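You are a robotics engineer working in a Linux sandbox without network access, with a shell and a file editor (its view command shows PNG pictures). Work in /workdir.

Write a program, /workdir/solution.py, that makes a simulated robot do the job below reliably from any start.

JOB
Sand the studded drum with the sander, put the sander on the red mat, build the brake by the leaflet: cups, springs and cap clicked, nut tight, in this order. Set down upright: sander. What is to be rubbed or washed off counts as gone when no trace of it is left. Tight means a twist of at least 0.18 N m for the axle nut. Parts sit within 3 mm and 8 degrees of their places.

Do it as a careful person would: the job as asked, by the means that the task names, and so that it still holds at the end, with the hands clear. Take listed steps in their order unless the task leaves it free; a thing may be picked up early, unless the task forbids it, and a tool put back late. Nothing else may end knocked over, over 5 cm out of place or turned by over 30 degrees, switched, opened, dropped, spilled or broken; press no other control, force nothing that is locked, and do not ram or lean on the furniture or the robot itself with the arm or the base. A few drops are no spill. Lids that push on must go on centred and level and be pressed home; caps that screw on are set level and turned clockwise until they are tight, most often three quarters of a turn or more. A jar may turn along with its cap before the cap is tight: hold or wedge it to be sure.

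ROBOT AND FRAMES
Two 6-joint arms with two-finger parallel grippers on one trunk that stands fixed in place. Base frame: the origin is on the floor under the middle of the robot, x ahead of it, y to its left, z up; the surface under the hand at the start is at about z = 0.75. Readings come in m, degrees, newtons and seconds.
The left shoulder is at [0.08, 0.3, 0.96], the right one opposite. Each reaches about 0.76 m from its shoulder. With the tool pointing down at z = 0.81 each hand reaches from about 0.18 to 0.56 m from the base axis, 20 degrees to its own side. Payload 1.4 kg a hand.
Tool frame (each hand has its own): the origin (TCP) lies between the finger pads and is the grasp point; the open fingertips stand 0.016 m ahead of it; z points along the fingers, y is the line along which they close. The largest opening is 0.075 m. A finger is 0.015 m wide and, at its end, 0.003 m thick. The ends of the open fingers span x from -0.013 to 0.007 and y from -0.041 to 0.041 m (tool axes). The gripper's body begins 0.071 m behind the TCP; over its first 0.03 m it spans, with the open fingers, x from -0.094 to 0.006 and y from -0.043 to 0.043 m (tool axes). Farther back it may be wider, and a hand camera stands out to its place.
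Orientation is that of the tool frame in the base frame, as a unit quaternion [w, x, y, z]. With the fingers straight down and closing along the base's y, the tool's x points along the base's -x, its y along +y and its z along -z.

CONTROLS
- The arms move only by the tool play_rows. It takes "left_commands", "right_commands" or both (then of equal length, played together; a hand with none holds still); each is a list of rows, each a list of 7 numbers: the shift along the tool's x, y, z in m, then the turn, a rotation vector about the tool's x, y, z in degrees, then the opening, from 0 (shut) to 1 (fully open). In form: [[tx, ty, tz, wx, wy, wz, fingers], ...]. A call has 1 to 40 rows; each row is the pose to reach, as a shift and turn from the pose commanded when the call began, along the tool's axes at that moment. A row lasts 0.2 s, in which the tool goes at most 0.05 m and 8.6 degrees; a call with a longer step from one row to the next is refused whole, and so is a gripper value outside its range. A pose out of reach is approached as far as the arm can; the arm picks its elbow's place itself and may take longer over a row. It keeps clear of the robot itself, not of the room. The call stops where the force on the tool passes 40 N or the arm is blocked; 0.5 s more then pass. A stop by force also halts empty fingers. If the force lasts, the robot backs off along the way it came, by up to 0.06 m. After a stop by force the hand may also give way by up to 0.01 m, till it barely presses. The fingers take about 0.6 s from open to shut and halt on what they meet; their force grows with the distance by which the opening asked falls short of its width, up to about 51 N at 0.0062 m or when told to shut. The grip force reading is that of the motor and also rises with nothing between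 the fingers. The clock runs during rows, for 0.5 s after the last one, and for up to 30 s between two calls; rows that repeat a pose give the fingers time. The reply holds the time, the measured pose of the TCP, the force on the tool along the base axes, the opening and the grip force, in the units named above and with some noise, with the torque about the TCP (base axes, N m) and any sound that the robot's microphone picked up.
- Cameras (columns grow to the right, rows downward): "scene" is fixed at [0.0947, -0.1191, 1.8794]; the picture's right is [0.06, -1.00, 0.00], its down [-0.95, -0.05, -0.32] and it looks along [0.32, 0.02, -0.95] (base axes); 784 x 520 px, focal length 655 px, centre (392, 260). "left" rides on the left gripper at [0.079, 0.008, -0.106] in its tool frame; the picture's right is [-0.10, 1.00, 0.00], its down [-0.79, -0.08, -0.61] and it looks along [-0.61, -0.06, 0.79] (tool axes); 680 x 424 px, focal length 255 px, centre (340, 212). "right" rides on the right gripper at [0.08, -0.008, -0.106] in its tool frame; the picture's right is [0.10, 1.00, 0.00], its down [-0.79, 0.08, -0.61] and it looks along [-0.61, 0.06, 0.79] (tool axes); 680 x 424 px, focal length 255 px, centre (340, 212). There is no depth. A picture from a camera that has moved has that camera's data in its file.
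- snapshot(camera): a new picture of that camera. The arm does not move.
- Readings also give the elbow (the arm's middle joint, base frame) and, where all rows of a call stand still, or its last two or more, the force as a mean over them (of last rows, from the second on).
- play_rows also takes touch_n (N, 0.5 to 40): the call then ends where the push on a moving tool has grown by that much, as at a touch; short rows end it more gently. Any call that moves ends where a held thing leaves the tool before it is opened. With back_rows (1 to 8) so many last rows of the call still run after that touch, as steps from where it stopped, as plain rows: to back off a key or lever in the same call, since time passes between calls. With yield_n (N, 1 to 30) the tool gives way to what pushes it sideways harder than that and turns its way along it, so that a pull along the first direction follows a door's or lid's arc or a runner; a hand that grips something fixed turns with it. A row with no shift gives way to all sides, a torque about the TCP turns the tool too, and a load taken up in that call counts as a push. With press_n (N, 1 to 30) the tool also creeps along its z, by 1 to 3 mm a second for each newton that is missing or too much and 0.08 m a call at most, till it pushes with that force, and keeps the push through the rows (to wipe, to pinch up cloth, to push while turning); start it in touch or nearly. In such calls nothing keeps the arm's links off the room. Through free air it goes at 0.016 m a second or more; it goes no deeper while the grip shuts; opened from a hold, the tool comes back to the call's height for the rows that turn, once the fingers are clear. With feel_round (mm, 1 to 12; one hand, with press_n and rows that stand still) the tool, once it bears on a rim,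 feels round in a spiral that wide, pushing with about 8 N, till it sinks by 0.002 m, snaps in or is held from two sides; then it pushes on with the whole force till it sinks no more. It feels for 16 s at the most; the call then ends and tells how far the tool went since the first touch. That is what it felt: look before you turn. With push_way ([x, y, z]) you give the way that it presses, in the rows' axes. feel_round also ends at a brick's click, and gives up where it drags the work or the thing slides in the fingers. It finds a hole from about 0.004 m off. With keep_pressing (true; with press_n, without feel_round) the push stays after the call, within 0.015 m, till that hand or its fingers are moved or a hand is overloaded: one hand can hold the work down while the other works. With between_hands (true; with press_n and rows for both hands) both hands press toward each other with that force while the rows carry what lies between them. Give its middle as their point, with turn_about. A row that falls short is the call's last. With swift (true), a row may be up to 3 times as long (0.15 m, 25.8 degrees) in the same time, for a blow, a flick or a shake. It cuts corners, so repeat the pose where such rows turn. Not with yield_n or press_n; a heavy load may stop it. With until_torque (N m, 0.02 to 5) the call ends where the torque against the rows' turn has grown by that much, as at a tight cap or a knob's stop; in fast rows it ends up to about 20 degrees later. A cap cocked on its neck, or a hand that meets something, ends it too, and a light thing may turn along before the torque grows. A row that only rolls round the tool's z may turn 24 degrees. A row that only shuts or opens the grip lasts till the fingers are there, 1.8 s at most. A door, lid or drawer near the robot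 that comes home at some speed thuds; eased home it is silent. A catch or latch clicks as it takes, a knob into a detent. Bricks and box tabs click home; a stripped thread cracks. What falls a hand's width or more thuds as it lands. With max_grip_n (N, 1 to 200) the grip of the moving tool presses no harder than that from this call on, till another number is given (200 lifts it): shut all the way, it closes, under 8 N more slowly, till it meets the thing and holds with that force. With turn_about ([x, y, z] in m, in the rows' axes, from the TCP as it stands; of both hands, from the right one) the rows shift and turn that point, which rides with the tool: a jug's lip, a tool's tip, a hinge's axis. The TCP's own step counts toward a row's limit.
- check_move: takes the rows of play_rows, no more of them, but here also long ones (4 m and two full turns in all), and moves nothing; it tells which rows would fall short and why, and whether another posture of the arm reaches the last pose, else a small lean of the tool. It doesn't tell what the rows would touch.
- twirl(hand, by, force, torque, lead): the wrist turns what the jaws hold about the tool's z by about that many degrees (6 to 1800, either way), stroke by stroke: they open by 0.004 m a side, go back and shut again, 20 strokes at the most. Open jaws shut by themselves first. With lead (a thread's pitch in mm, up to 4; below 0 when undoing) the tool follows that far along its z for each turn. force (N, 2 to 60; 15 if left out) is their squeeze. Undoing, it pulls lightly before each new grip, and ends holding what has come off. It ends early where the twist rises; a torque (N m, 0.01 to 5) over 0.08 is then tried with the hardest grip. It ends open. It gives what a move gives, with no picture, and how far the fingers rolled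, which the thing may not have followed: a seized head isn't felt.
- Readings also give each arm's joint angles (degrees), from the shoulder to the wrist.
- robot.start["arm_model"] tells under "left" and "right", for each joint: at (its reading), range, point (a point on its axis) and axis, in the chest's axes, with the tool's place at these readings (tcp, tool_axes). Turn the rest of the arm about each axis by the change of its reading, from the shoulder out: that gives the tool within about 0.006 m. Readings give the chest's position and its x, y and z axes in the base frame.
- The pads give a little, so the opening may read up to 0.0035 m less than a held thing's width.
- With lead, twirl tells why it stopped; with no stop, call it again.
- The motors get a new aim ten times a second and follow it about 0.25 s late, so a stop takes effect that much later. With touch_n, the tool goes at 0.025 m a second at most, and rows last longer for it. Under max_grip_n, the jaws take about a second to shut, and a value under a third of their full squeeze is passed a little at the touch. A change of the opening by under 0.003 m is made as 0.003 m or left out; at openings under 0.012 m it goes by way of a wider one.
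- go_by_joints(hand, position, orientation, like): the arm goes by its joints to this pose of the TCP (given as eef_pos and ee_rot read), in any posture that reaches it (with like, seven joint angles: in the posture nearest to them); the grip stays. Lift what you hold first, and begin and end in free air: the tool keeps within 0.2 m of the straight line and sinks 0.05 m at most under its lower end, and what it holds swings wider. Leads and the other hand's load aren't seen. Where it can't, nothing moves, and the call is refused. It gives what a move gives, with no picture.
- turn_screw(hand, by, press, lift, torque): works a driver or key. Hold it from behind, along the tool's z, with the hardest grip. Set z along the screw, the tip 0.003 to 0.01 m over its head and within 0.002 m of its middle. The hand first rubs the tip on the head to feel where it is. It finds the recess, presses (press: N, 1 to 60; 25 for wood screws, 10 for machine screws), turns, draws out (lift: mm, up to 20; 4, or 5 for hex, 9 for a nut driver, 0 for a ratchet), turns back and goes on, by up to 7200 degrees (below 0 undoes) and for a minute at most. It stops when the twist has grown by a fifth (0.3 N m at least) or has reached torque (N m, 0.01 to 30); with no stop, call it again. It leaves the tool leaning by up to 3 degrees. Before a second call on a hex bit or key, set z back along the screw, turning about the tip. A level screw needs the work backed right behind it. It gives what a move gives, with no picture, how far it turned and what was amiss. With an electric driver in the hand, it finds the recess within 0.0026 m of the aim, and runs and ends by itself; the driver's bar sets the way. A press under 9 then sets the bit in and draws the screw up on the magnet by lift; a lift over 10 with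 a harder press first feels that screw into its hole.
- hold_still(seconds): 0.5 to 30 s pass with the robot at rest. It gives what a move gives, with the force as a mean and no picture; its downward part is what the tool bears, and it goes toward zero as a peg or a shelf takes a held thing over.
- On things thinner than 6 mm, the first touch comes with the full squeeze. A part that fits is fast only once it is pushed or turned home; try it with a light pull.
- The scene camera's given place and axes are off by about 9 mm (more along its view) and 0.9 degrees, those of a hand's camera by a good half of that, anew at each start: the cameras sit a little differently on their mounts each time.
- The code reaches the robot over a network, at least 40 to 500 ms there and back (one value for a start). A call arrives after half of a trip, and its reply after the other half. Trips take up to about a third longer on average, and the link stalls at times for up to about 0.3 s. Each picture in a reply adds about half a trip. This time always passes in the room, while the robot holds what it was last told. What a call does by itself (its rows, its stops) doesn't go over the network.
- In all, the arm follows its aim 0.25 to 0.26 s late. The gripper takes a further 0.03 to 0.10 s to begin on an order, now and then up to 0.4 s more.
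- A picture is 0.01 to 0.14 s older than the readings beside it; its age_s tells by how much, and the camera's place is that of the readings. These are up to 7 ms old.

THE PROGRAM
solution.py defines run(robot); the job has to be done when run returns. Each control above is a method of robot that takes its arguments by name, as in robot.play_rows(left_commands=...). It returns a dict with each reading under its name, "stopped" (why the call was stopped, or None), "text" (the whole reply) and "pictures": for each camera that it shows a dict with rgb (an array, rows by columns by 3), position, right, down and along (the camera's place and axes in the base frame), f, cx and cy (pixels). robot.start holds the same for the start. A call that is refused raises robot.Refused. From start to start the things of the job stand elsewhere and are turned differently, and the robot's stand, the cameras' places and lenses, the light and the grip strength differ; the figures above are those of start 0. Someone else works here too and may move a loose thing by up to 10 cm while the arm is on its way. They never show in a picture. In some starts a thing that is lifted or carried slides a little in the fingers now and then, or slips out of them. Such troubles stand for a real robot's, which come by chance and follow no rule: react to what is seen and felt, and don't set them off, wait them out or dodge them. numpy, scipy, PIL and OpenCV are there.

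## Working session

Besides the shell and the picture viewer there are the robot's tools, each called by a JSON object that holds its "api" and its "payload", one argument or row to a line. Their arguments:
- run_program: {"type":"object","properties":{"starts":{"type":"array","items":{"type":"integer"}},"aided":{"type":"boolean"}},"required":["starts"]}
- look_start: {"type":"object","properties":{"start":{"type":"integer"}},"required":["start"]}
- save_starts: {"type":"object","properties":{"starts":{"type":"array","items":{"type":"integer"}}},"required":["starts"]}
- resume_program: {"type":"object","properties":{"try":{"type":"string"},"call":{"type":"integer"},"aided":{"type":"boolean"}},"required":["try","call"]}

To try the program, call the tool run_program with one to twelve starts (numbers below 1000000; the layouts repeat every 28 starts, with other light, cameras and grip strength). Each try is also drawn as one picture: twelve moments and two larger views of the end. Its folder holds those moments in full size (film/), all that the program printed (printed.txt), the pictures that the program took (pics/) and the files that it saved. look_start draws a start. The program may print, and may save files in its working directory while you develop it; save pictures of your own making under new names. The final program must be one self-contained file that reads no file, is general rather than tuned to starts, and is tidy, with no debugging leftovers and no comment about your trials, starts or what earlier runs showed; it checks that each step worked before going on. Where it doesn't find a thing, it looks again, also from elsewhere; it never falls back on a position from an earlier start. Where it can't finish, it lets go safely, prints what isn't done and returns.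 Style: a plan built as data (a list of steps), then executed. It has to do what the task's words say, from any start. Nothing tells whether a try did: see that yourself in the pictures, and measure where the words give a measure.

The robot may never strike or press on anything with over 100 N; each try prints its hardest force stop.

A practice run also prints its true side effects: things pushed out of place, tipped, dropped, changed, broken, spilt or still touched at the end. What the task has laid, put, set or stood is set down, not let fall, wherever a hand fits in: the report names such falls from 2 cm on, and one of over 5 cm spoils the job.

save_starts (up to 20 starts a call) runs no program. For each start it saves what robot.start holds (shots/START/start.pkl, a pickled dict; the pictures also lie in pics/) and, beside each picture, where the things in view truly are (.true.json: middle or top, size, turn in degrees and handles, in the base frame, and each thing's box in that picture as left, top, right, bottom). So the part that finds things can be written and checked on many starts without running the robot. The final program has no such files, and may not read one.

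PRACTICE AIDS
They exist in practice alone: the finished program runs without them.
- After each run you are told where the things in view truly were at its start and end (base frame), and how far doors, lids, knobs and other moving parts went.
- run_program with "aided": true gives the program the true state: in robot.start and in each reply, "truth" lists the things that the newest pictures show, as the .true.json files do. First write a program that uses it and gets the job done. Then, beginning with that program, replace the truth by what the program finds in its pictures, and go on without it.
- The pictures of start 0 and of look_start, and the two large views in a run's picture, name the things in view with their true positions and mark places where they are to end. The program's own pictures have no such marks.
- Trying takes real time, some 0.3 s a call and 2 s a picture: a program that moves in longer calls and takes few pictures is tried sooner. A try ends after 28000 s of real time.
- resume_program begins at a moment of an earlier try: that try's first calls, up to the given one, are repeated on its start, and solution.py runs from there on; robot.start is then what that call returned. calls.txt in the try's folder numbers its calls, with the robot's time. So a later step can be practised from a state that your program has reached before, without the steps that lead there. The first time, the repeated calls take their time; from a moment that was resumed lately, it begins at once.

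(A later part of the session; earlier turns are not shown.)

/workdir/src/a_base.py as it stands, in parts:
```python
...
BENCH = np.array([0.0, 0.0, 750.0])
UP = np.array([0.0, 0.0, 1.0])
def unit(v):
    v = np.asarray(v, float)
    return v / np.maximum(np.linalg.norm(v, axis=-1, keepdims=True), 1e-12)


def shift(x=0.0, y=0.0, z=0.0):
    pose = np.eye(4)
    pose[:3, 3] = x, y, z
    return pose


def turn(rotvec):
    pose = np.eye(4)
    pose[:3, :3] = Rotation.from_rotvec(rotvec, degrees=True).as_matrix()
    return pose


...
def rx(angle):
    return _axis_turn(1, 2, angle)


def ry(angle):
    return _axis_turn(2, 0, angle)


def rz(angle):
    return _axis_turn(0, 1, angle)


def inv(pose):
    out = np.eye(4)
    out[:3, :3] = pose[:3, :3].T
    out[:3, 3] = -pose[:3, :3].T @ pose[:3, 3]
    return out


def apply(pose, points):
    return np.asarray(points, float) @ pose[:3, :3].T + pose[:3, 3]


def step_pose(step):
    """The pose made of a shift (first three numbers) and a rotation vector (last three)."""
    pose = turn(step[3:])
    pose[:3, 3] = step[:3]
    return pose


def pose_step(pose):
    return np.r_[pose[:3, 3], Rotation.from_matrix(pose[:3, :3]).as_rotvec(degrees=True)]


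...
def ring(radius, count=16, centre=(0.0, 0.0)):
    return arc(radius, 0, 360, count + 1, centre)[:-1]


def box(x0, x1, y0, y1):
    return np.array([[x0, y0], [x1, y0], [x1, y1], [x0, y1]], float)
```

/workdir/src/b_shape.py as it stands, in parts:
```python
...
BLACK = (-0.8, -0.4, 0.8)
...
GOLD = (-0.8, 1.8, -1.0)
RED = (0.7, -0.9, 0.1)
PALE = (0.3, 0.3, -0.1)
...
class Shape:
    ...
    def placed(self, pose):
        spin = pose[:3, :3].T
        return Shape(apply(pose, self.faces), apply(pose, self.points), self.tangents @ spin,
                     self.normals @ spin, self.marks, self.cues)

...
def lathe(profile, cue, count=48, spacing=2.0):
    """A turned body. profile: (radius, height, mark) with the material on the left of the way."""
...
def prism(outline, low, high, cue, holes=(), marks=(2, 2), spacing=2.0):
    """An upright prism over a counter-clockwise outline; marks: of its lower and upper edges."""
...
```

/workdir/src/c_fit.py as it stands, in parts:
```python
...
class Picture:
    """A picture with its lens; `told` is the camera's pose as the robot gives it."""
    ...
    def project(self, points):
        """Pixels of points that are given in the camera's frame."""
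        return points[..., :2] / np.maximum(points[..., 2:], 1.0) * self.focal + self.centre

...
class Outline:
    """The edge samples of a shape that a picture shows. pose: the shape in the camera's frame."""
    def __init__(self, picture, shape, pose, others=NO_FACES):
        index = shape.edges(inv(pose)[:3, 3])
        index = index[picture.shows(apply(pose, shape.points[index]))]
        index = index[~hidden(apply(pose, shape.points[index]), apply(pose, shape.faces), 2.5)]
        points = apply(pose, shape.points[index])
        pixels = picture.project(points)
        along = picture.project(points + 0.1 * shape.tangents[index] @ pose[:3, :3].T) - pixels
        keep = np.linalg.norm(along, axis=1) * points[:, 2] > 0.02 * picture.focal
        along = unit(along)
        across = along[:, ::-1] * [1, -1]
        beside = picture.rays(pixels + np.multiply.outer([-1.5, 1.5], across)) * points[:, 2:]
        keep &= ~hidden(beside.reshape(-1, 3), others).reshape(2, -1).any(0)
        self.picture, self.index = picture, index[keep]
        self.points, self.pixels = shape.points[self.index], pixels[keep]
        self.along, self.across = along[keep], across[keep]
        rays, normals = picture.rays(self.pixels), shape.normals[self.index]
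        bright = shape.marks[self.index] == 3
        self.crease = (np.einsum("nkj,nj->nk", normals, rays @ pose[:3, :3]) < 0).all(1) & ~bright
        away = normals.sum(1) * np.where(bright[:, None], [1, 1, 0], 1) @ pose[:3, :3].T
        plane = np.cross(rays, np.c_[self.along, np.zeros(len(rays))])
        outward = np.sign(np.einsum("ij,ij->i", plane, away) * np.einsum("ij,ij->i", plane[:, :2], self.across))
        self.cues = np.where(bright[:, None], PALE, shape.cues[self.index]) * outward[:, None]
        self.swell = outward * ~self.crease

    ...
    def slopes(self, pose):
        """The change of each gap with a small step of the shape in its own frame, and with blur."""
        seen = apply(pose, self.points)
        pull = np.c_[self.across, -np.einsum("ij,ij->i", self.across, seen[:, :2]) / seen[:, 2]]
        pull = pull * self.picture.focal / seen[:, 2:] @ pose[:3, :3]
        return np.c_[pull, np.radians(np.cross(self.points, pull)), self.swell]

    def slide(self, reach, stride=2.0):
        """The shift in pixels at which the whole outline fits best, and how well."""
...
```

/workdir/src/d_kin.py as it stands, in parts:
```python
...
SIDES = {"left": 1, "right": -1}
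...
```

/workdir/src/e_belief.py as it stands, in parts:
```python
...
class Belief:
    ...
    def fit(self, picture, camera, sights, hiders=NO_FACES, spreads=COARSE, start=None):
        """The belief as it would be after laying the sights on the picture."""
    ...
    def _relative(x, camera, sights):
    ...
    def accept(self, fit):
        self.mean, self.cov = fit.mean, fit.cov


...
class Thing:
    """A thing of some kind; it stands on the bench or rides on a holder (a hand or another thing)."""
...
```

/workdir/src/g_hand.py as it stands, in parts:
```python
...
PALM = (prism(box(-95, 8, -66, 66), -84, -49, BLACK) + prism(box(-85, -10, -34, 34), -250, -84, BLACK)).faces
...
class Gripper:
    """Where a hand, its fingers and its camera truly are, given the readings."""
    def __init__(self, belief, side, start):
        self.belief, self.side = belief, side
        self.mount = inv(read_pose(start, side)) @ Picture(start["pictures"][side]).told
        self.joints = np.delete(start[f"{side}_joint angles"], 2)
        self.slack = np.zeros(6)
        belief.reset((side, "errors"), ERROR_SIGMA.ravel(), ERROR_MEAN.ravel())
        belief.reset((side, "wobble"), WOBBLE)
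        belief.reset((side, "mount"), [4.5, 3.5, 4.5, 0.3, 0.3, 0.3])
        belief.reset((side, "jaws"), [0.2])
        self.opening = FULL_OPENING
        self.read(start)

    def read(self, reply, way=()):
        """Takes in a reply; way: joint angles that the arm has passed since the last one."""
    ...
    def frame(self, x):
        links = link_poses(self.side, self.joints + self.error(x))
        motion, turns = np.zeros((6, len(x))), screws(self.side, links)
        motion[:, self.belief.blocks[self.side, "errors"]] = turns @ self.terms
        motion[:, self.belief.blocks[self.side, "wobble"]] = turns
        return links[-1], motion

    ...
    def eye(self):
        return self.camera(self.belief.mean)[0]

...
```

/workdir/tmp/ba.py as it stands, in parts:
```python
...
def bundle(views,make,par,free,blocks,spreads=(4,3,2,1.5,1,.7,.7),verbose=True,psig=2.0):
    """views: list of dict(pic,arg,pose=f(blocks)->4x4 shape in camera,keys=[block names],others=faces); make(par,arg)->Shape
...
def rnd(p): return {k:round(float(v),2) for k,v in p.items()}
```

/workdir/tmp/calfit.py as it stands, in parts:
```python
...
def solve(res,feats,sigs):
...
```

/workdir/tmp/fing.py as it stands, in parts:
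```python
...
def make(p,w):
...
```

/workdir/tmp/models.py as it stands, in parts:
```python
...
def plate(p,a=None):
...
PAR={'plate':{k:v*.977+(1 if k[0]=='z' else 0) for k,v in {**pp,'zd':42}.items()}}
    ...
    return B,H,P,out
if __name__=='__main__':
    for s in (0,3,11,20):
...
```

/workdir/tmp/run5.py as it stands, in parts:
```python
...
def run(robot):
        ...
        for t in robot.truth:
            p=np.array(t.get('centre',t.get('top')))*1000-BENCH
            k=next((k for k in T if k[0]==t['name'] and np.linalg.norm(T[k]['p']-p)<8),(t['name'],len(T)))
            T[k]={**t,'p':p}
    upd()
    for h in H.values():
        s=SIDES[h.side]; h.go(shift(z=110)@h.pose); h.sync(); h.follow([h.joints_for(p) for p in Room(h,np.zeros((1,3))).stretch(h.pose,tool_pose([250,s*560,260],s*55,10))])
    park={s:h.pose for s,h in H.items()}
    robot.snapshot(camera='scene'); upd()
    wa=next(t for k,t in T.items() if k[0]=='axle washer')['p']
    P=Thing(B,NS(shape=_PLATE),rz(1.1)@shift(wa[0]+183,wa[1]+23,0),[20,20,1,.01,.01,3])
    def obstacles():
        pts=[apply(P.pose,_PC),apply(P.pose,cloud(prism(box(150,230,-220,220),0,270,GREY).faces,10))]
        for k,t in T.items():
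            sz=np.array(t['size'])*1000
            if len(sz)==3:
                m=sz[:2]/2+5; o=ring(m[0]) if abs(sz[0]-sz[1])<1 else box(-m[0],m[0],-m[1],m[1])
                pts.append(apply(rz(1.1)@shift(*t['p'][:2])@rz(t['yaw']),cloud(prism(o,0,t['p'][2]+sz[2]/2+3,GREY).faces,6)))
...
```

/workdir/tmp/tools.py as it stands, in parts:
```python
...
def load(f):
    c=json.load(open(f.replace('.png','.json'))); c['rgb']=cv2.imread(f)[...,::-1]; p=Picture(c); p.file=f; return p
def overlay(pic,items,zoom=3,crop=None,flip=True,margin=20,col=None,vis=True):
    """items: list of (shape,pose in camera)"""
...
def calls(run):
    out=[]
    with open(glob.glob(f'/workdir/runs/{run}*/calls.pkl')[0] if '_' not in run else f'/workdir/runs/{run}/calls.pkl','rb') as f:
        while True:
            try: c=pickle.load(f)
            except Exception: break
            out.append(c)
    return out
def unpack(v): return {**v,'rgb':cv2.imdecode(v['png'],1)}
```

```bash
cd /workdir; export OMP_NUM_THREADS=1; cat > tmp/rep.py <<'E'
from models import *
def replay(run,shape=None):
    """plate-calibrated camera poses for all tagged pictures"""
    shape=shape or plate(PAR['plate']); C=calls(run); d=dict(C[0][2]); d['pictures']={k:unpack(v) for k,v in d['pictures'].items()}
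    B=Belief(); H={s:Gripper(B,s,d) for s in SIDES}; V=[]; tag=None
    wa=next(t for c in C if isinstance(c[2],dict) for t in c[2].get('truth',[]) if t['name']=='axle washer')['centre']
    P=Thing(B,NS(shape=shape),shift(wa[0]*1000+180,wa[1]*1000+25,0),[1,1,1,.01,.01,.3]); n={s:0 for s in SIDES}
    for name,kw,r in C[1:]:
        if name=='tag': tag=kw
        elif name=='snapshot':
            if kw['camera']=='scene': continue
            h=H[kw['camera']]; p=Picture(unpack(r['pictures'][h.side])); palm=apply(h.pose,PALM)
            if tag['tag']=='plate':
                if not n[h.side]: B.accept(B.fit(p,h.camera,h.sights,palm,(8,5,3,2,1.3,.9,.7)))
                start=None
                if n[h.side]<3:
                    o=Outline(p,shape,inv(h.eye)@P.pose); dd,sc=o.slide(50)
                    pose,chain=B._relative(B.mean,h.camera,[P.sight]); J=o.slopes(pose[0])@chain
                    start=B.mean+B.cov@J.T@np.linalg.solve(J@B.cov@J.T+np.eye(len(J))*100,o.across@dd)
                f=B.fit(p,h.camera,[P.sight]+h.sights,palm,start=start)
                if f.scores[0]>.5 and f.surprise<12: B.accept(f); n[h.side]+=1
                else: print('rej',f.scores,f.surprise)
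            t=tag.get('truth'); 
            if t:
                c=[u for u in r['truth'] if u['name']==t['name']]; key='centre' if 'centre' in t else 'top'
                t=min(c,key=lambda u:np.linalg.norm(np.subtract(u[key],t[key]))) if c else t
                T=shift(*np.array(t[key])*1000-BENCH)@rz(t['yaw'])
            V.append(dict(pic=p,side=h.side,tag=tag['tag'],truth=t,T=T if t else P.pose,eye=h.eye,hand=h.pose,run=run,
                          others=np.concatenate([apply(inv(h.eye),palm)]+[apply(inv(h.eye)@s.frame(B.mean)[0],s.shape.faces) for s in h.sights])))
        elif isinstance(r,dict) and 'clock' in r:
            for h in H.values(): h.read(r)
    print(run,n,pose_step(P.pose))
    for side in SIDES: print('  ',*B.mean[B.blocks[side,'errors']].reshape(3,6),B.mean[B.blocks[side,'mount']])
    return V
if __name__=='__main__':
    V=sum([replay(f'012_start{s}') for s in (7,24,17)],[])
    for v in V: p=v['pic']; v['pic']=dict(rgb=p.rgb,f=p.focal,cx=p.centre[0]+.5,cy=p.centre[1]+.5,right=p.told[:3,0],down=p.told[:3,1],along=p.told[:3,2],position=(p.told[:3,3]+BENCH)/1000)
    pickle.dump(V,open('tmp/V.pkl','wb'))
E
python tmp/rep.py; cat >> tmp/ba.py <<'E'
def views(name):
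    V=[v for v in pickle.load(open('tmp/V.pkl','rb')) if v['tag'][0]==name or v['tag']==name]
    for v in V: v['pic']=Picture(v['pic'])
    return V
def crop_at(v,r,size=240,gamma=.7):
    c=apply(inv(v['eye']),v['T'][:3,3]); q=v['pic'].project(c); k=r*255/c[2]
    M=np.array([[-2*k/size,0,q[0]+k],[0,-2*k/size,q[1]+k]])
    im=cv2.warpAffine(v['pic'].rgb[...,::-1].copy(),M,(size,size),flags=cv2.INTER_CUBIC|cv2.WARP_INVERSE_MAP)
    return (255*(im/255.)**gamma).astype(np.uint8)
E
cat tmp/mont.py; python - <<'E'
import sys; sys.path.insert(0,'tmp')
from ba import *
ims=[]
for n,r in (('return spring',52),('wheel cylinder',28)):
    V=views(n); print([(v['run'][-2:],v['truth']['tilt'],v['truth']['yaw']) for v in V])
    ims+=[crop_at(v,r,300) for v in (V[0:4]+V[10:14] if r>50 else V[5:7]+V[10:12])]
cv2.imwrite('tmp/m1.png',np.vstack([np.hstack(ims[i:i+4]) for i in (0,4,8)]))
E
```

```text
012_start7 {'left': 8, 'right': 8} [544.43  63.37  -1.15  -0.     0.    -0.7 ]
   [ 1.56  0.74 -0.51 -0.14  2.05 -2.24] [ 0.   -0.    0.1   0.42  0.12  0.06] [ 0.17  0.03 -0.01  0.01  0.07  0.04] [-2.14  4.4   4.78 -0.11  0.11 -0.42]
   [-0.99  0.39  0.49  0.89 -0.67 -3.42] [ 0.   -0.    0.06  0.24  0.39  0.13] [ 0.13  0.01  0.   -0.01  0.07  0.08] [ 1.92 -4.17  5.96  0.54 -0.5  -0.31]
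012_start24 {'left': 8, 'right': 8} [545.23  63.36  -1.1    0.     0.    -0.68]
   [ 1.96  0.71 -0.48 -0.45  3.24 -0.33] [0.   0.   0.08 0.37 0.39 0.05] [ 0.19  0.05 -0.01  0.    0.08  0.04] [-5.66 -1.04  7.66 -0.11 -0.26 -0.4 ]
   [ 0.13  0.46  0.18  1.07  2.52 -0.7 ] [0.   0.05 0.05 0.26 0.27 0.12] [ 0.13  0.07 -0.   -0.    0.06  0.05] [-4.99  3.58 -2.66  0.1   0.26  0.77]
012_start17 {'left': 8, 'right': 8} [543.48 -37.28  -0.72  -0.     0.    -0.9 ]
   [ 1.39  0.65 -0.23 -0.57  1.48 -2.35] [0.   0.   0.07 0.39 0.35 0.04] [ 0.14  0.04 -0.01  0.01  0.06  0.04] [ 4.21 -2.52  4.08 -0.25 -0.03  0.09]
   [-0.59  0.92 -0.28  2.16  1.67  0.  ] [0.   0.01 0.   0.02 0.16 0.08] [ 0.16  0.07 -0.    0.    0.05  0.01] [ 2.66 -4.78 -0.02  0.36 -0.34  0.11]
import sys,cv2,numpy as np
def mont(files,out,cols=2,scale=1.0,labels=None):
    ims=[cv2.imread(f) if isinstance(f,str) else f for f in files]
    ims=[cv2.resize(i,None,fx=scale,fy=scale,interpolation=cv2.INTER_AREA if scale<1 else cv2.INTER_CUBIC) for i in ims]
    h=max(i.shape[0] for i in ims);w=max(i.shape[1] for i in ims)
    rows=(len(ims)+cols-1)//cols
    o=np.zeros((rows*h,cols*w,3),np.uint8)
    for k,i in enumerate(ims):
        r,c=divmod(k,cols);o[r*h:r*h+i.shape[0],c*w:c*w+i.shape[1]]=i
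        if labels: cv2.putText(o,str(labels[k]),(c*w+4,r*h+16),0,0.5,(0,255,255),1)
    cv2.imwrite(out,o)
if __name__=='__main__':
    mont(sys.argv[4:],sys.argv[1],int(sys.argv[2]),float(sys.argv[3]),[f[-28:] for f in sys.argv[4:]])
[('t7', 0, -90.0), ('t7', 0, -90.0), ('t7', 0, -90.0), ('t7', 0, -90.0), ('t7', 0, -90.0), ('t7', 0, -90.0), ('t7', 0, -90.0), ('t7', 0, -90.0), ('t7', 0, -90.0), ('t7', 0, -90.0), ('24', 72, -140.0), ('24', 72, -140.0), ('24', 72, -140.0), ('24', 72, -140.0), ('24', 72, -140.0), ('24', 72, -17.0), ('24', 72, -17.0), ('24', 72, -17.0), ('24', 72, -17.0), ('24', 72, -17.0), ('17', 72, 111.0), ('17', 72, 111.0), ('17', 72, 111.0), ('17', 72, 111.0), ('17', 72, 111.0)]
[('t7', 0, 52.0), ('t7', 0, 52.0), ('t7', 0, 52.0), ('t7', 0, 52.0), ('t7', 0, 52.0), ('24', 0, 72.0), ('24', 0, 72.0), ('24', 0, 72.0), ('24', 0, 72.0), ('24', 0, 72.0), ('17', 0, 146.0), ('17', 0, 146.0), ('17', 0, 146.0), ('17', 0, 146.0), ('17', 0, 146.0)]
```

View /workdir/tmp/m1.png

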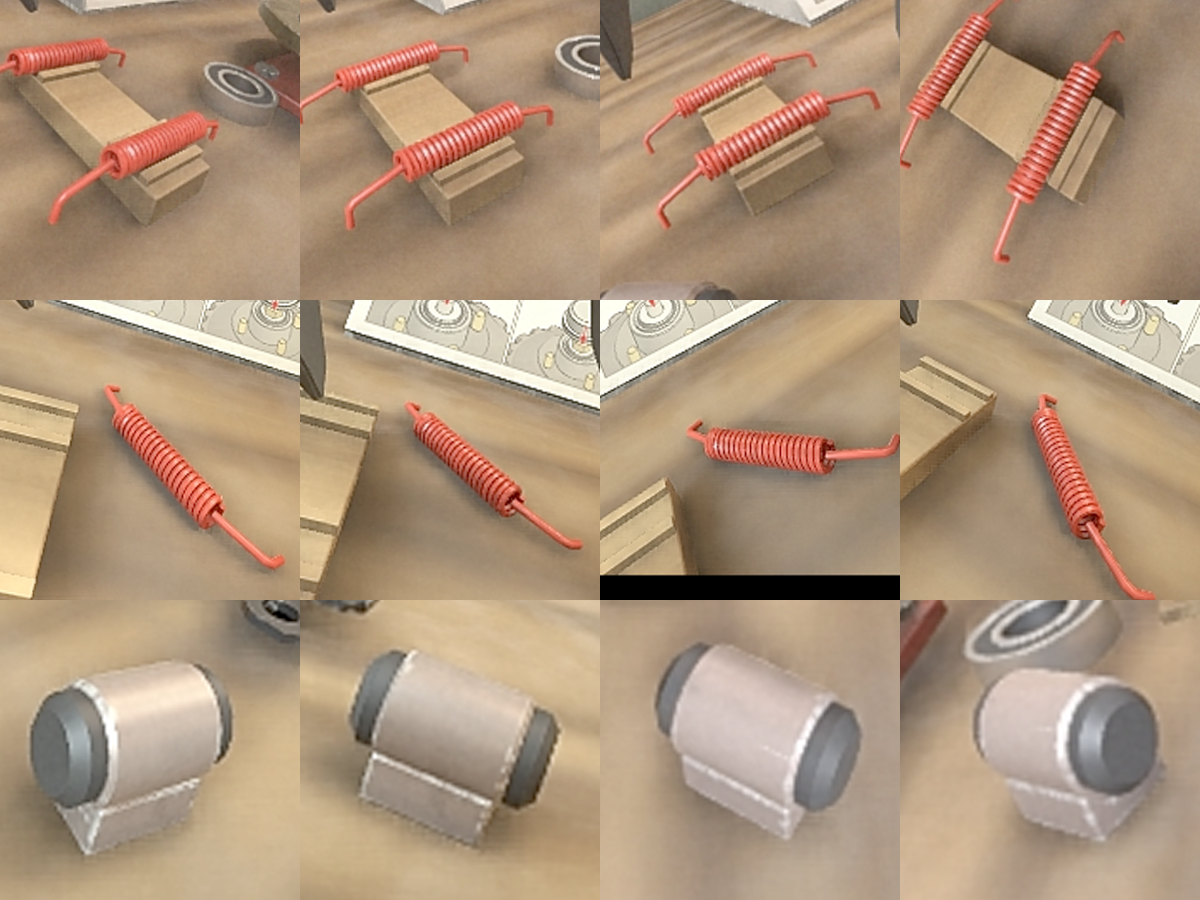

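```bash
cd /workdir; export OMP_NUM_THREADS=1; python - <<'E'
import sys; sys.path.insert(0,'tmp')
from ba import *
ims=[]
for n,r in (('hold-down cup',15),('wheel bearing',28),('spacer tube',30),('axle washer',32),('axle nut',19),('dust cap',38),('sander',42)):
    V=views(n); e=[np.degrees(np.arccos(unit(v['eye'][:3,3]-v['T'][:3,3])[2])) for v in V]; o=np.argsort(e); print(n,len(V),np.sort(e).round())
    ims+=[crop_at(V[i],r,200) for i in (o[0],o[len(o)//2],o[-1])]
ims+=[ims[0]*0]*3
cv2.imwrite('tmp/m1.png',np.vstack([np.hstack(ims[i:i+6]) for i in (0,6,12,18)]))
ims=[]
for n,r in (('studded drum',115),('relined shoe',72)):
    V=views(n); e=[np.degrees(np.arccos(unit(v['eye'][:3,3]-v['T'][:3,3])[2])) for v in V]; o=np.argsort(e); print(n,len(V),np.sort(e).round())
    ims+=[crop_at(V[i],r,420) for i in (o[0],o[len(o)//2],o[-1])]
cv2.imwrite('tmp/m2.png',np.vstack([np.hstack(ims[i:i+3]) for i in (0,3)]))
E
```

```text
hold-down cup 28 [ 5. 14. 15. 26. 29. 31. 32. 33. 35. 37. 40. 40. 41. 44. 46. 47. 52. 54. 58. 59. 61. 61. 62. 62. 62. 62. 63. 65.]
wheel bearing 28 [13. 17. 25. 31. 33. 37. 39. 39. 40. 43. 44. 46. 47. 48. 48. 49. 51. 52. 52. 55. 56. 57. 59. 60. 61. 62. 63. 63.]
spacer tube 11 [10. 29. 40. 44. 52. 54. 55. 56. 57. 62. 63.]
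axle washer 15 [11. 14. 16. 38. 39. 42. 46. 54. 55. 60. 61. 61. 63. 63. 64.]
axle nut 15 [ 8. 24. 30. 33. 33. 40. 46. 54. 56. 57. 58. 59. 60. 60. 61.]
dust cap 12 [38. 42. 52. 55. 55. 56. 57. 58. 59. 60. 61. 61.]
sander 15 [ 3.  3.  4. 29. 30. 51. 52. 52. 53. 54. 57. 57. 60. 60. 64.]
studded drum 21 [27. 28. 28. 30. 34. 35. 43. 44. 45. 48. 48. 49. 50. 50. 51. 51. 51. 51. 52. 52. 52.]
relined shoe 30 [12. 12. 12. 13. 15. 15. 20. 26. 41. 45. 51. 51. 52. 52. 54. 54. 54. 55. 56. 56. 56. 56. 56. 57. 57. 57. 58. 59. 59. 60.]
```

View /workdir/tmp/m1.png

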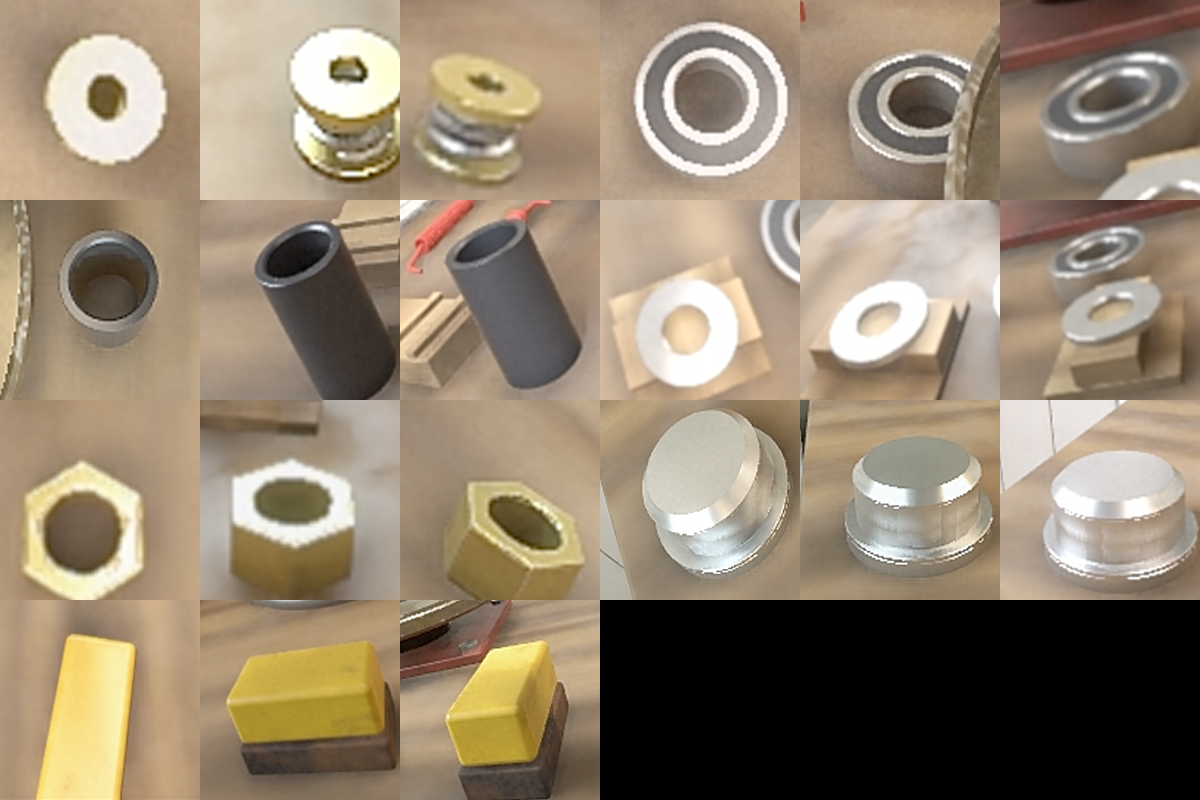

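View /workdir/tmp/m2.png

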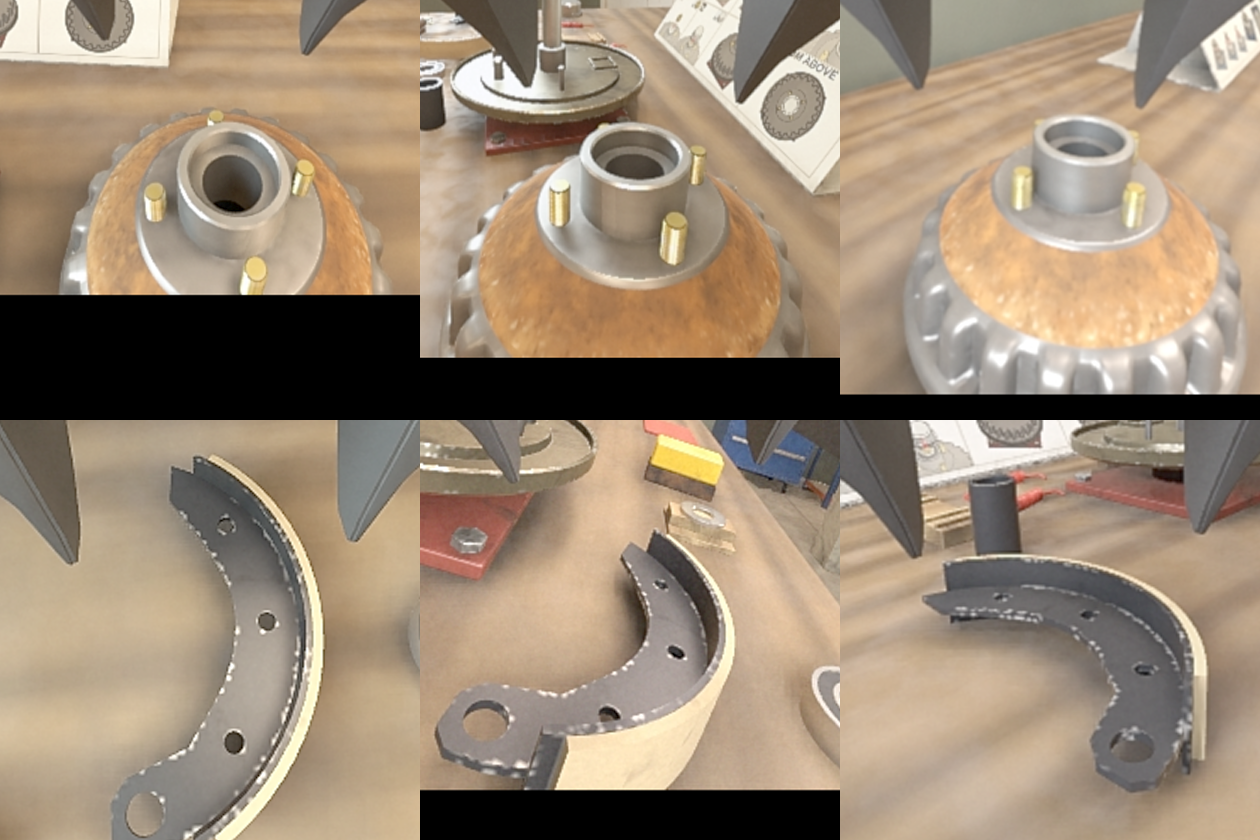

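```bash
cd /workdir; export OMP_NUM_THREADS=1; cat > tmp/parts.py <<'E'
from models import *
BRASS=(-0.7,1.4,-0.3); STEEL=(-1.0,0.3,1.0); YELLOW=(0.2,0.7,-0.9); RUST=(0.8,0,-1.0); CREAM=(0.1,0.4,0.0)
def rod(a,b,r,cue):
    a,b=np.array(a,float),np.array(b,float); n=np.linalg.norm(b-a); ax=np.cross(UP,b-a)
    R=turn(unit(ax)*np.degrees(np.arccos((b-a)[2]/n))) if np.linalg.norm(ax)>1e-9 else np.eye(4) if b[2]>a[2] else rx(180)
    return lathe([(0,0,0),(r,0,0),(r,n,0),(0,n,0)],cue,24,1.5).placed(shift(*a)@R)
def cup(p,a=None):
    g=p.get
    return lathe([(g('ri'),0,0),(g('r'),0,1),(g('r'),g('t'),2),(g('rc'),g('t'),0),(g('rc'),g('h')-g('t'),0),(g('r'),g('h')-g('t'),1),(g('r'),g('h'),2),(g('ri'),g('h'),2),(g('ri'),0,0)],BRASS,48,1.5)
def bearing(p,a=None):
    g=p.get; h=g('h')
    return (lathe([(g('r2'),0,0),(g('r'),0,1),(g('r'),h,3),(g('r2'),h,3),(g('r2'),h-.6,0),(g('r1'),h-.6,0),(g('r1'),h,3),(g('ri'),h,3),(g('ri'),0,0),(g('r2'),0,0)],STEEL))
def spacer(p,a=None):
    g=p.get; h=g('h')
    return lathe([(g('ri'),0,0),(g('r'),0,1),(g('r'),h,2),(g('ri'),h,2),(g('ri'),0,0)],BLACK)
def washer(p,a=None):
    g=p.get; h=g('h')
    return lathe([(g('ri'),0,0),(g('r'),0,1),(g('r'),h,1),(g('ri'),h,1),(g('ri'),0,0)],STEEL)
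def nut(p,a=None):
    g=p.get
    return prism(ring(g('r'),6),0,g('h'),BRASS,[ring(g('ri'),24)],spacing=1.5)
def cap(p,a=None):
    g=p.get
    return lathe([(0,0,0),(g('rf'),0,1),(g('rf'),g('zf'),2),(g('r'),g('zf'),0),(g('r'),g('zc'),2),(g('rt'),g('h'),2),(0,g('h'),0)],STEEL)
def sander(p,a=None):
    g=p.get
    return prism(box(-g('a'),g('a'),-g('b'),g('b')),0,g('z'),BLACK,marks=(1,1))+prism(box(-g('c'),g('c'),-g('d'),g('d')),g('z'),g('h'),YELLOW,marks=(2,1))
def cylinder(p,a=None):
    g=p.get; c=g('c')
    s=lathe([(0,-g('l'),0),(g('r')-1,-g('l'),2),(g('r'),1-g('l'),1),(g('r'),g('l')-1,1),(g('r')-1,g('l'),2),(0,g('l'),0)],STEEL)
    boot=lathe([(0,g('l'),0),(g('rb'),g('l'),0),(g('rb'),g('lc'),1),(g('re'),g('lb'),1),(0,g('lb'),0)],BLACK)
    s=(s+boot+boot.placed(rx(180))).placed(shift(z=c)@ry(90))
    return s+prism(box(-g('fa'),g('fa'),-g('fb'),g('fb')),0,g('fz'),STEEL,marks=(1,2))
def spring(p,a=None):
    g=p.get
    s=lathe([(0,-g('l'),0),(g('r'),-g('l'),1),(g('r'),g('l'),1),(0,g('l'),0)],RED).placed(ry(90))
    e=rod((g('l'),0,g('z0')),(g('x1'),0,g('z1')),g('w'),RED)+rod((g('x1'),0,g('z1')),(g('x2'),0,g('z2')),g('w'),RED)
    return s+e+e.placed(rz(180))
def drum(p,a=None):
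    g=p.get
    body=lathe([(0,0,0),(g('r0'),0,0),(g('r0'),g('z0'),0),(g('r1'),g('z1'),0),(0,g('z1'),0)],STEEL)
    cone=lathe([(g('r1')+.5,g('z1'),0),(g('r1'),g('z1'),2),(g('r2'),g('z2'),2),(g('r2')-.5,g('z2'),0)],RUST,96,3)
    top=lathe([(g('r2'),g('z2'),0),(g('r3'),g('z3'),0),(g('rh'),g('z3'),0),(g('rh'),g('h')-1,1),(g('rh')-1,g('h'),2),(g('rb'),g('h'),2),(g('rb'),g('zb'),0),(g('ri'),g('zb'),2),(g('ri'),40,0),(0,40,0)],STEEL)
    s=body+cone+top
    for k in range(4): s=s+lathe([(0,g('z3'),0),(g('rs'),g('z3'),1),(g('rs'),g('zs'),1),(0,g('zs'),0)],GOLD,24,1.5).placed(rz(90*k+g('as'))@shift(g('ps')))
    return s
PAR.update(cup=dict(r=8.5,ri=2.8,t=1.8,rc=6.3,h=12),bearing=dict(r=21,r2=18,r1=13,ri=10.3,h=12),spacer=dict(r=13.5,ri=10.5,h=44),washer=dict(r=16,ri=7.3,h=3),
 nut=dict(r=12.7,ri=7,h=12),cap=dict(rf=29.5,zf=4,r=25.5,zc=25,rt=22,h=30),sander=dict(a=30,b=16,z=14,c=28,d=14,h=36),
 cylinder=dict(c=16,l=13,r=11,rb=9,lc=17,re=7,lb=19,fa=12,fb=10,fz=9),spring=dict(l=24,r=5.5,z0=0,x1=43.6,z1=-3,x2=43.6,z2=-13,w=1.3),
 drum={'r0':92,'z0':30,'r1':75,'z1':47,'r2':47,'z2':67,'r3':46,'z3':69,'rh':25,'h':96,'rb':21,'zb':84,'ri':14,'rs':4.3,'zs':88,'as':0,'ps':37})
if os.path.exists('tmp/PAR.pkl'): PAR.update(pickle.load(open('tmp/PAR.pkl','rb')))
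def fitpart(name,key,make,local,free=None,zs=1.0,tilt=.01,spreads=(5,4,3,2,1.5,1,.7,.7),save=True,nshow=6,psig=2.0,V=None,margin=8,size=200):
    V=V or views(name); blocks={}
    for i,v in enumerate(V):
        inst=(v['run'],v['tag']); T=v['T']@(local(v) if callable(local) else local)
        blocks.setdefault(inst,(np.zeros(6),[6,6,zs,tilt,.01,3])); blocks[i]=(np.zeros(6),[.4,.4,.4,.05,.05,.1])
        v['keys']=[inst,i]; v['pose']=lambda X,v=v,inst=inst,i=i,T=T: inv(v['eye'])@shift(*X[i][:3])@T@step_pose(X[inst]+np.r_[0,0,0,X[i][3:]])
    par=PAR[key]; X={k:b[0] for k,b in blocks.items()}
    for inst in {v['keys'][0] for v in V}:
        A=[];b=[]
        for v in V:
            if v['keys'][0]==inst:
                o=Outline(v['pic'],make(par),v['pose'](X),v['others']); d,sc=o.slide(16)
                if len(o.index)>10: J=o.slopes(v['pose'](X)); A.append(np.linalg.lstsq(J[:,:2],o.across@d,rcond=None)[0])
        if A: X[inst][:2]=np.median(A,0)
    bundle(V,make,par,[],blocks,(4,3,2),False)
    par=bundle(V,make,par,list(par) if free is None else free,blocks,spreads,False,psig)
    print(key,rnd(par),'score',np.round(np.percentile([v['score'] for v in V],[10,50,90]),2),'z',np.array([b[0][2] for k,b in blocks.items() if isinstance(k,tuple)]).round(1))
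    if save: PAR[key]=par; pickle.dump({k:v for k,v in PAR.items()},open('tmp/PAR.pkl','wb'))
    out=[]
    for v in V[::max(1,len(V)//nshow)][:nshow]:
        im=overlay(v['pic'],[(make(par),v['pose'](X))],5,margin=margin); k=size/max(im.shape); im=cv2.resize(im,None,fx=k,fy=k,interpolation=cv2.INTER_AREA); o=np.zeros((size,size,3),np.uint8); o[:im.shape[0],:im.shape[1]]=im[:size,:size]; out.append(o)
    fitpart.last=V,X
    return np.hstack(out+[out[0]*0]*(nshow-len(out)))
E
python - <<'E'
import sys; sys.path.insert(0,'tmp')
from parts import *
R=[fitpart('hold-down cup','cup',cup,shift(z=-6)),fitpart('wheel bearing','bearing',bearing,shift(z=-6)),fitpart('spacer tube','spacer',spacer,shift(z=-22)),fitpart('axle washer','washer',washer,shift(z=-1.5)),
fitpart('axle nut','nut',nut,shift(z=-6)),fitpart('dust cap','cap',cap,shift(z=-15))]
cv2.imwrite('tmp/m1.png',np.vstack(R))
E
```

```text
cup {'r': 8.49, 'ri': 2.76, 't': 0.09, 'rc': 8.06, 'h': 5.97} score [0.67 0.72 0.76] z [4.7 3.3 3.4 4.1 1.5 2.3]
bearing {'r': 20.98, 'r2': 18.45, 'r1': 13.15, 'ri': 10.12, 'h': 11.37} score [0.65 0.75 0.78] z [-3.2 -1.6 -2.  -1.9 -3.3 -0.6]
spacer {'r': 13.33, 'ri': 13.45, 'h': 40.15} score [0.45 0.58 0.67] z [-0.4  0.4 -1.6]
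washer {'r': 15.94, 'ri': 7.59, 'h': 0.5} score [0.78 0.79 0.81] z [0.2 0.6 0.9]
nut {'r': 12.67, 'ri': 7.3, 'h': 0.26} score [0.79 0.81 0.82] z [6.9 8.7 6.5]
cap {'rf': 29.65, 'zf': 0.04, 'r': 24.86, 'zc': 18.01, 'rt': 25.11, 'h': 18.35} score [0.66 0.69 0.72] z [4.  5.2 3.1]
```

View /workdir/tmp/m1.png

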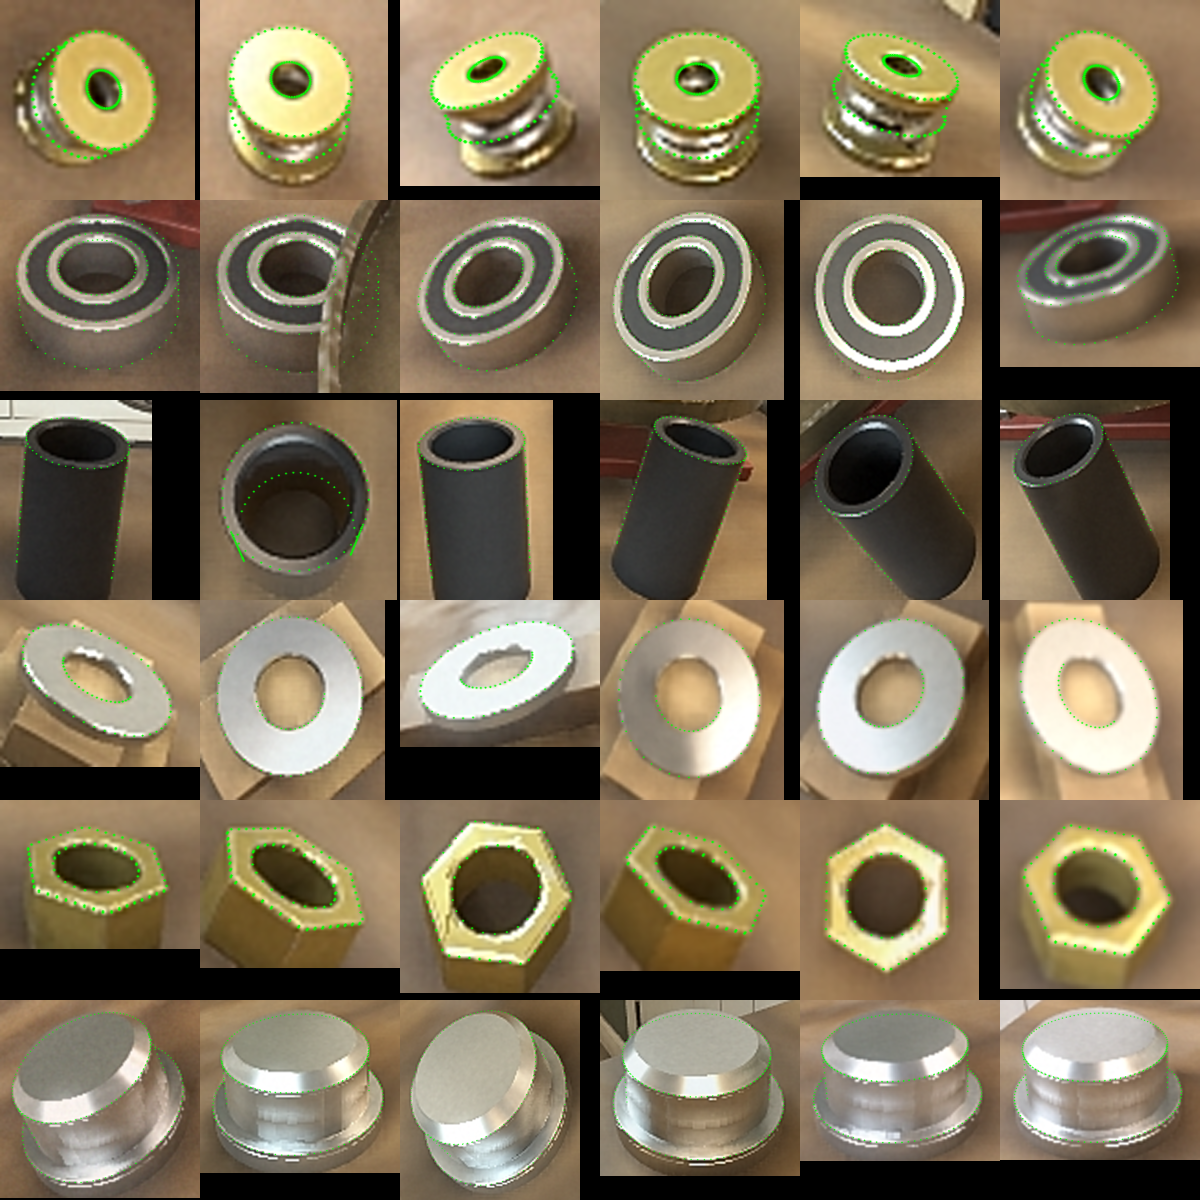

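```bash
cd /workdir; export OMP_NUM_THREADS=1; rm tmp/PAR.pkl
python - <<'E'
import re
s=open('src/c_fit.py').read()
s=s.replace("self.cues = np.where(bright[:, None], PALE, shape.cues[self.index]) * outward[:, None]","cues = shape.cues[self.index]\n        self.cues = np.where(bright[:, None], PALE + cues / 2, cues) * outward[:, None]")
open('src/c_fit.py','w').write(s)
s=open('tmp/parts.py').read()
s=s.replace("(g('r'),0,1),(g('r'),g('t'),2),(g('rc'),g('t'),0),(g('rc'),g('h')-g('t'),0),(g('r'),g('h')-g('t'),1),(g('r'),g('h'),2),(g('ri'),g('h'),2),(g('ri'),0,0)]","(g('r'),0,0),(g('r'),g('t'),1),(g('rc'),g('t'),0),(g('rc'),g('h')-g('t'),0),(g('r'),g('h')-g('t'),0),(g('r'),g('h'),3),(g('ri'),g('h'),3),(g('ri'),0,0)]")
s=s.replace("(g('r'),h,2),(g('ri'),h,2),(g('ri'),0,0)],BLACK)","(g('r'),h,2),(g('ri'),h,3),(g('ri'),0,0)],BLACK)")
s=s.replace("(g('r'),0,1),(g('r'),h,1),(g('ri'),h,1),(g('ri'),0,0)],STEEL)","(g('r'),0,0),(g('r'),h,3),(g('ri'),h,3),(g('ri'),0,0)],STEEL)")
s=s.replace("[ring(g('ri'),24)],spacing=1.5)","[ring(g('ri'),24)],marks=(1,3),spacing=1.5)")
s=s.replace("(g('rf'),0,1),(g('rf'),g('zf'),2),(g('r'),g('zf'),0),(g('r'),g('zc'),2),(g('rt'),g('h'),2)","(g('rf'),0,0),(g('rf'),g('zf'),3),(g('r'),g('zf'),0),(g('r'),g('zc'),3),(g('rt'),g('h'),1)")
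s=s.replace("[(g('r2'),0,0),(g('r'),0,1),(g('r'),h,3)","[(g('r2'),0,0),(g('r'),0,0),(g('r'),h,3)")
open('tmp/parts.py','w').write(s)
E
python - <<'E'
import sys; sys.path.insert(0,'tmp')
from parts import *
k=dict(zs=5)
fitpart('hold-down cup','cup',cup,shift(z=-8.5),['r','ri'],**k),fitpart('wheel bearing','bearing',bearing,shift(z=-8.5),['r','r1','r2','ri'],**k),fitpart('spacer tube','spacer',spacer,shift(z=-24.5),['r','ri','h'],**k),fitpart('axle washer','washer',washer,shift(z=-4),['r','ri'],**k),
fitpart('axle nut','nut',nut,shift(z=-8.5),['r','ri'],**k)
R=[fitpart('dust cap','cap',cap,shift(z=-17.5),['rf','zf','r','zc','rt'],psig=.5,**k),fitpart('sander','sander',sander,shift(z=-20.5),['z','c','d'],**k),fitpart('wheel cylinder','cylinder',cylinder,shift(z=-15.5),['l','r','rb','lc','re','lb','fa','fb','fz'],psig=.5,**k)]
V=views('return spring')
R+=[fitpart('','spring',spring,shift(z=1.5),V=[v for v in V if v['truth']['tilt']==0],psig=1,**k)]
R+=[fitpart('studded drum','drum',drum,shift(z=-50.5),[x for x in PAR['drum'] if x not in('r0','z0','h','r3')],save=False,**k)]
cv2.imwrite('tmp/m1.png',np.vstack(R))
E
```

```text
cup {'r': 8.48, 'ri': 2.74, 't': 1.8, 'rc': 6.3, 'h': 12.0} score [0.76 0.8  0.83] z [ 1.6  0.   0.1  0.9 -1.9 -0.9]
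bearing {'r': 21.03, 'r2': 18.47, 'r1': 13.17, 'ri': 10.12, 'h': 12.0} score [0.74 0.8  0.81] z [-2.   0.1 -0.4 -0.2 -1.7 -1.6]
spacer {'r': 13.35, 'ri': 10.31, 'h': 43.83} score [0.76 0.78 0.79] z [-2.1 -1.  -3. ]
washer {'r': 16.01, 'ri': 7.41, 'h': 3.0} score [0.7  0.77 0.81] z [-0.1  0.3  0.6]
nut {'r': 12.56, 'ri': 7.2, 'h': 12.0} score [0.58 0.64 0.69] z [-1.7  0.4 -2.2]
cap {'rf': 29.54, 'zf': 7.31, 'r': 24.85, 'zc': 25.38, 'rt': 20.46, 'h': 30.0} score [0.68 0.71 0.76] z [-0.3  0.9 -1.4]
sander {'a': 30.0, 'b': 16.0, 'z': 15.13, 'c': 28.53, 'd': 14.02, 'h': 36.0} score [0.64 0.68 0.74] z [-1.8 -0.4 -1.8]
cylinder {'c': 16.0, 'l': 13.13, 'r': 10.82, 'rb': 9.43, 'lc': 16.55, 're': 6.94, 'lb': 18.93, 'fa': 11.75, 'fb': 9.55, 'fz': 10.09} score [0.62 0.7  0.74] z [-1.7  0.7 -0.4]
spring {'l': 24.04, 'r': 5.06, 'z0': 0.2, 'x1': 42.62, 'z1': -5.05, 'x2': 43.31, 'z2': -13.03, 'w': 1.32} score [0.76 0.78 0.79] z [-0.4 -0.8]
drum {'r0': 92.0, 'z0': 30.0, 'r1': 74.84, 'z1': 45.07, 'r2': 48.53, 'z2': 66.88, 'r3': 46.0, 'z3': 63.6, 'rh': 27.8, 'h': 96.0, 'rb': 21.17, 'zb': 85.15, 'ri': 14.7, 'rs': 10.82, 'zs': 81.38, 'as': 0.47, 'ps': 35.78} score [0.48 0.51 0.52] z [-2.7 -1.6 -2.1]
```

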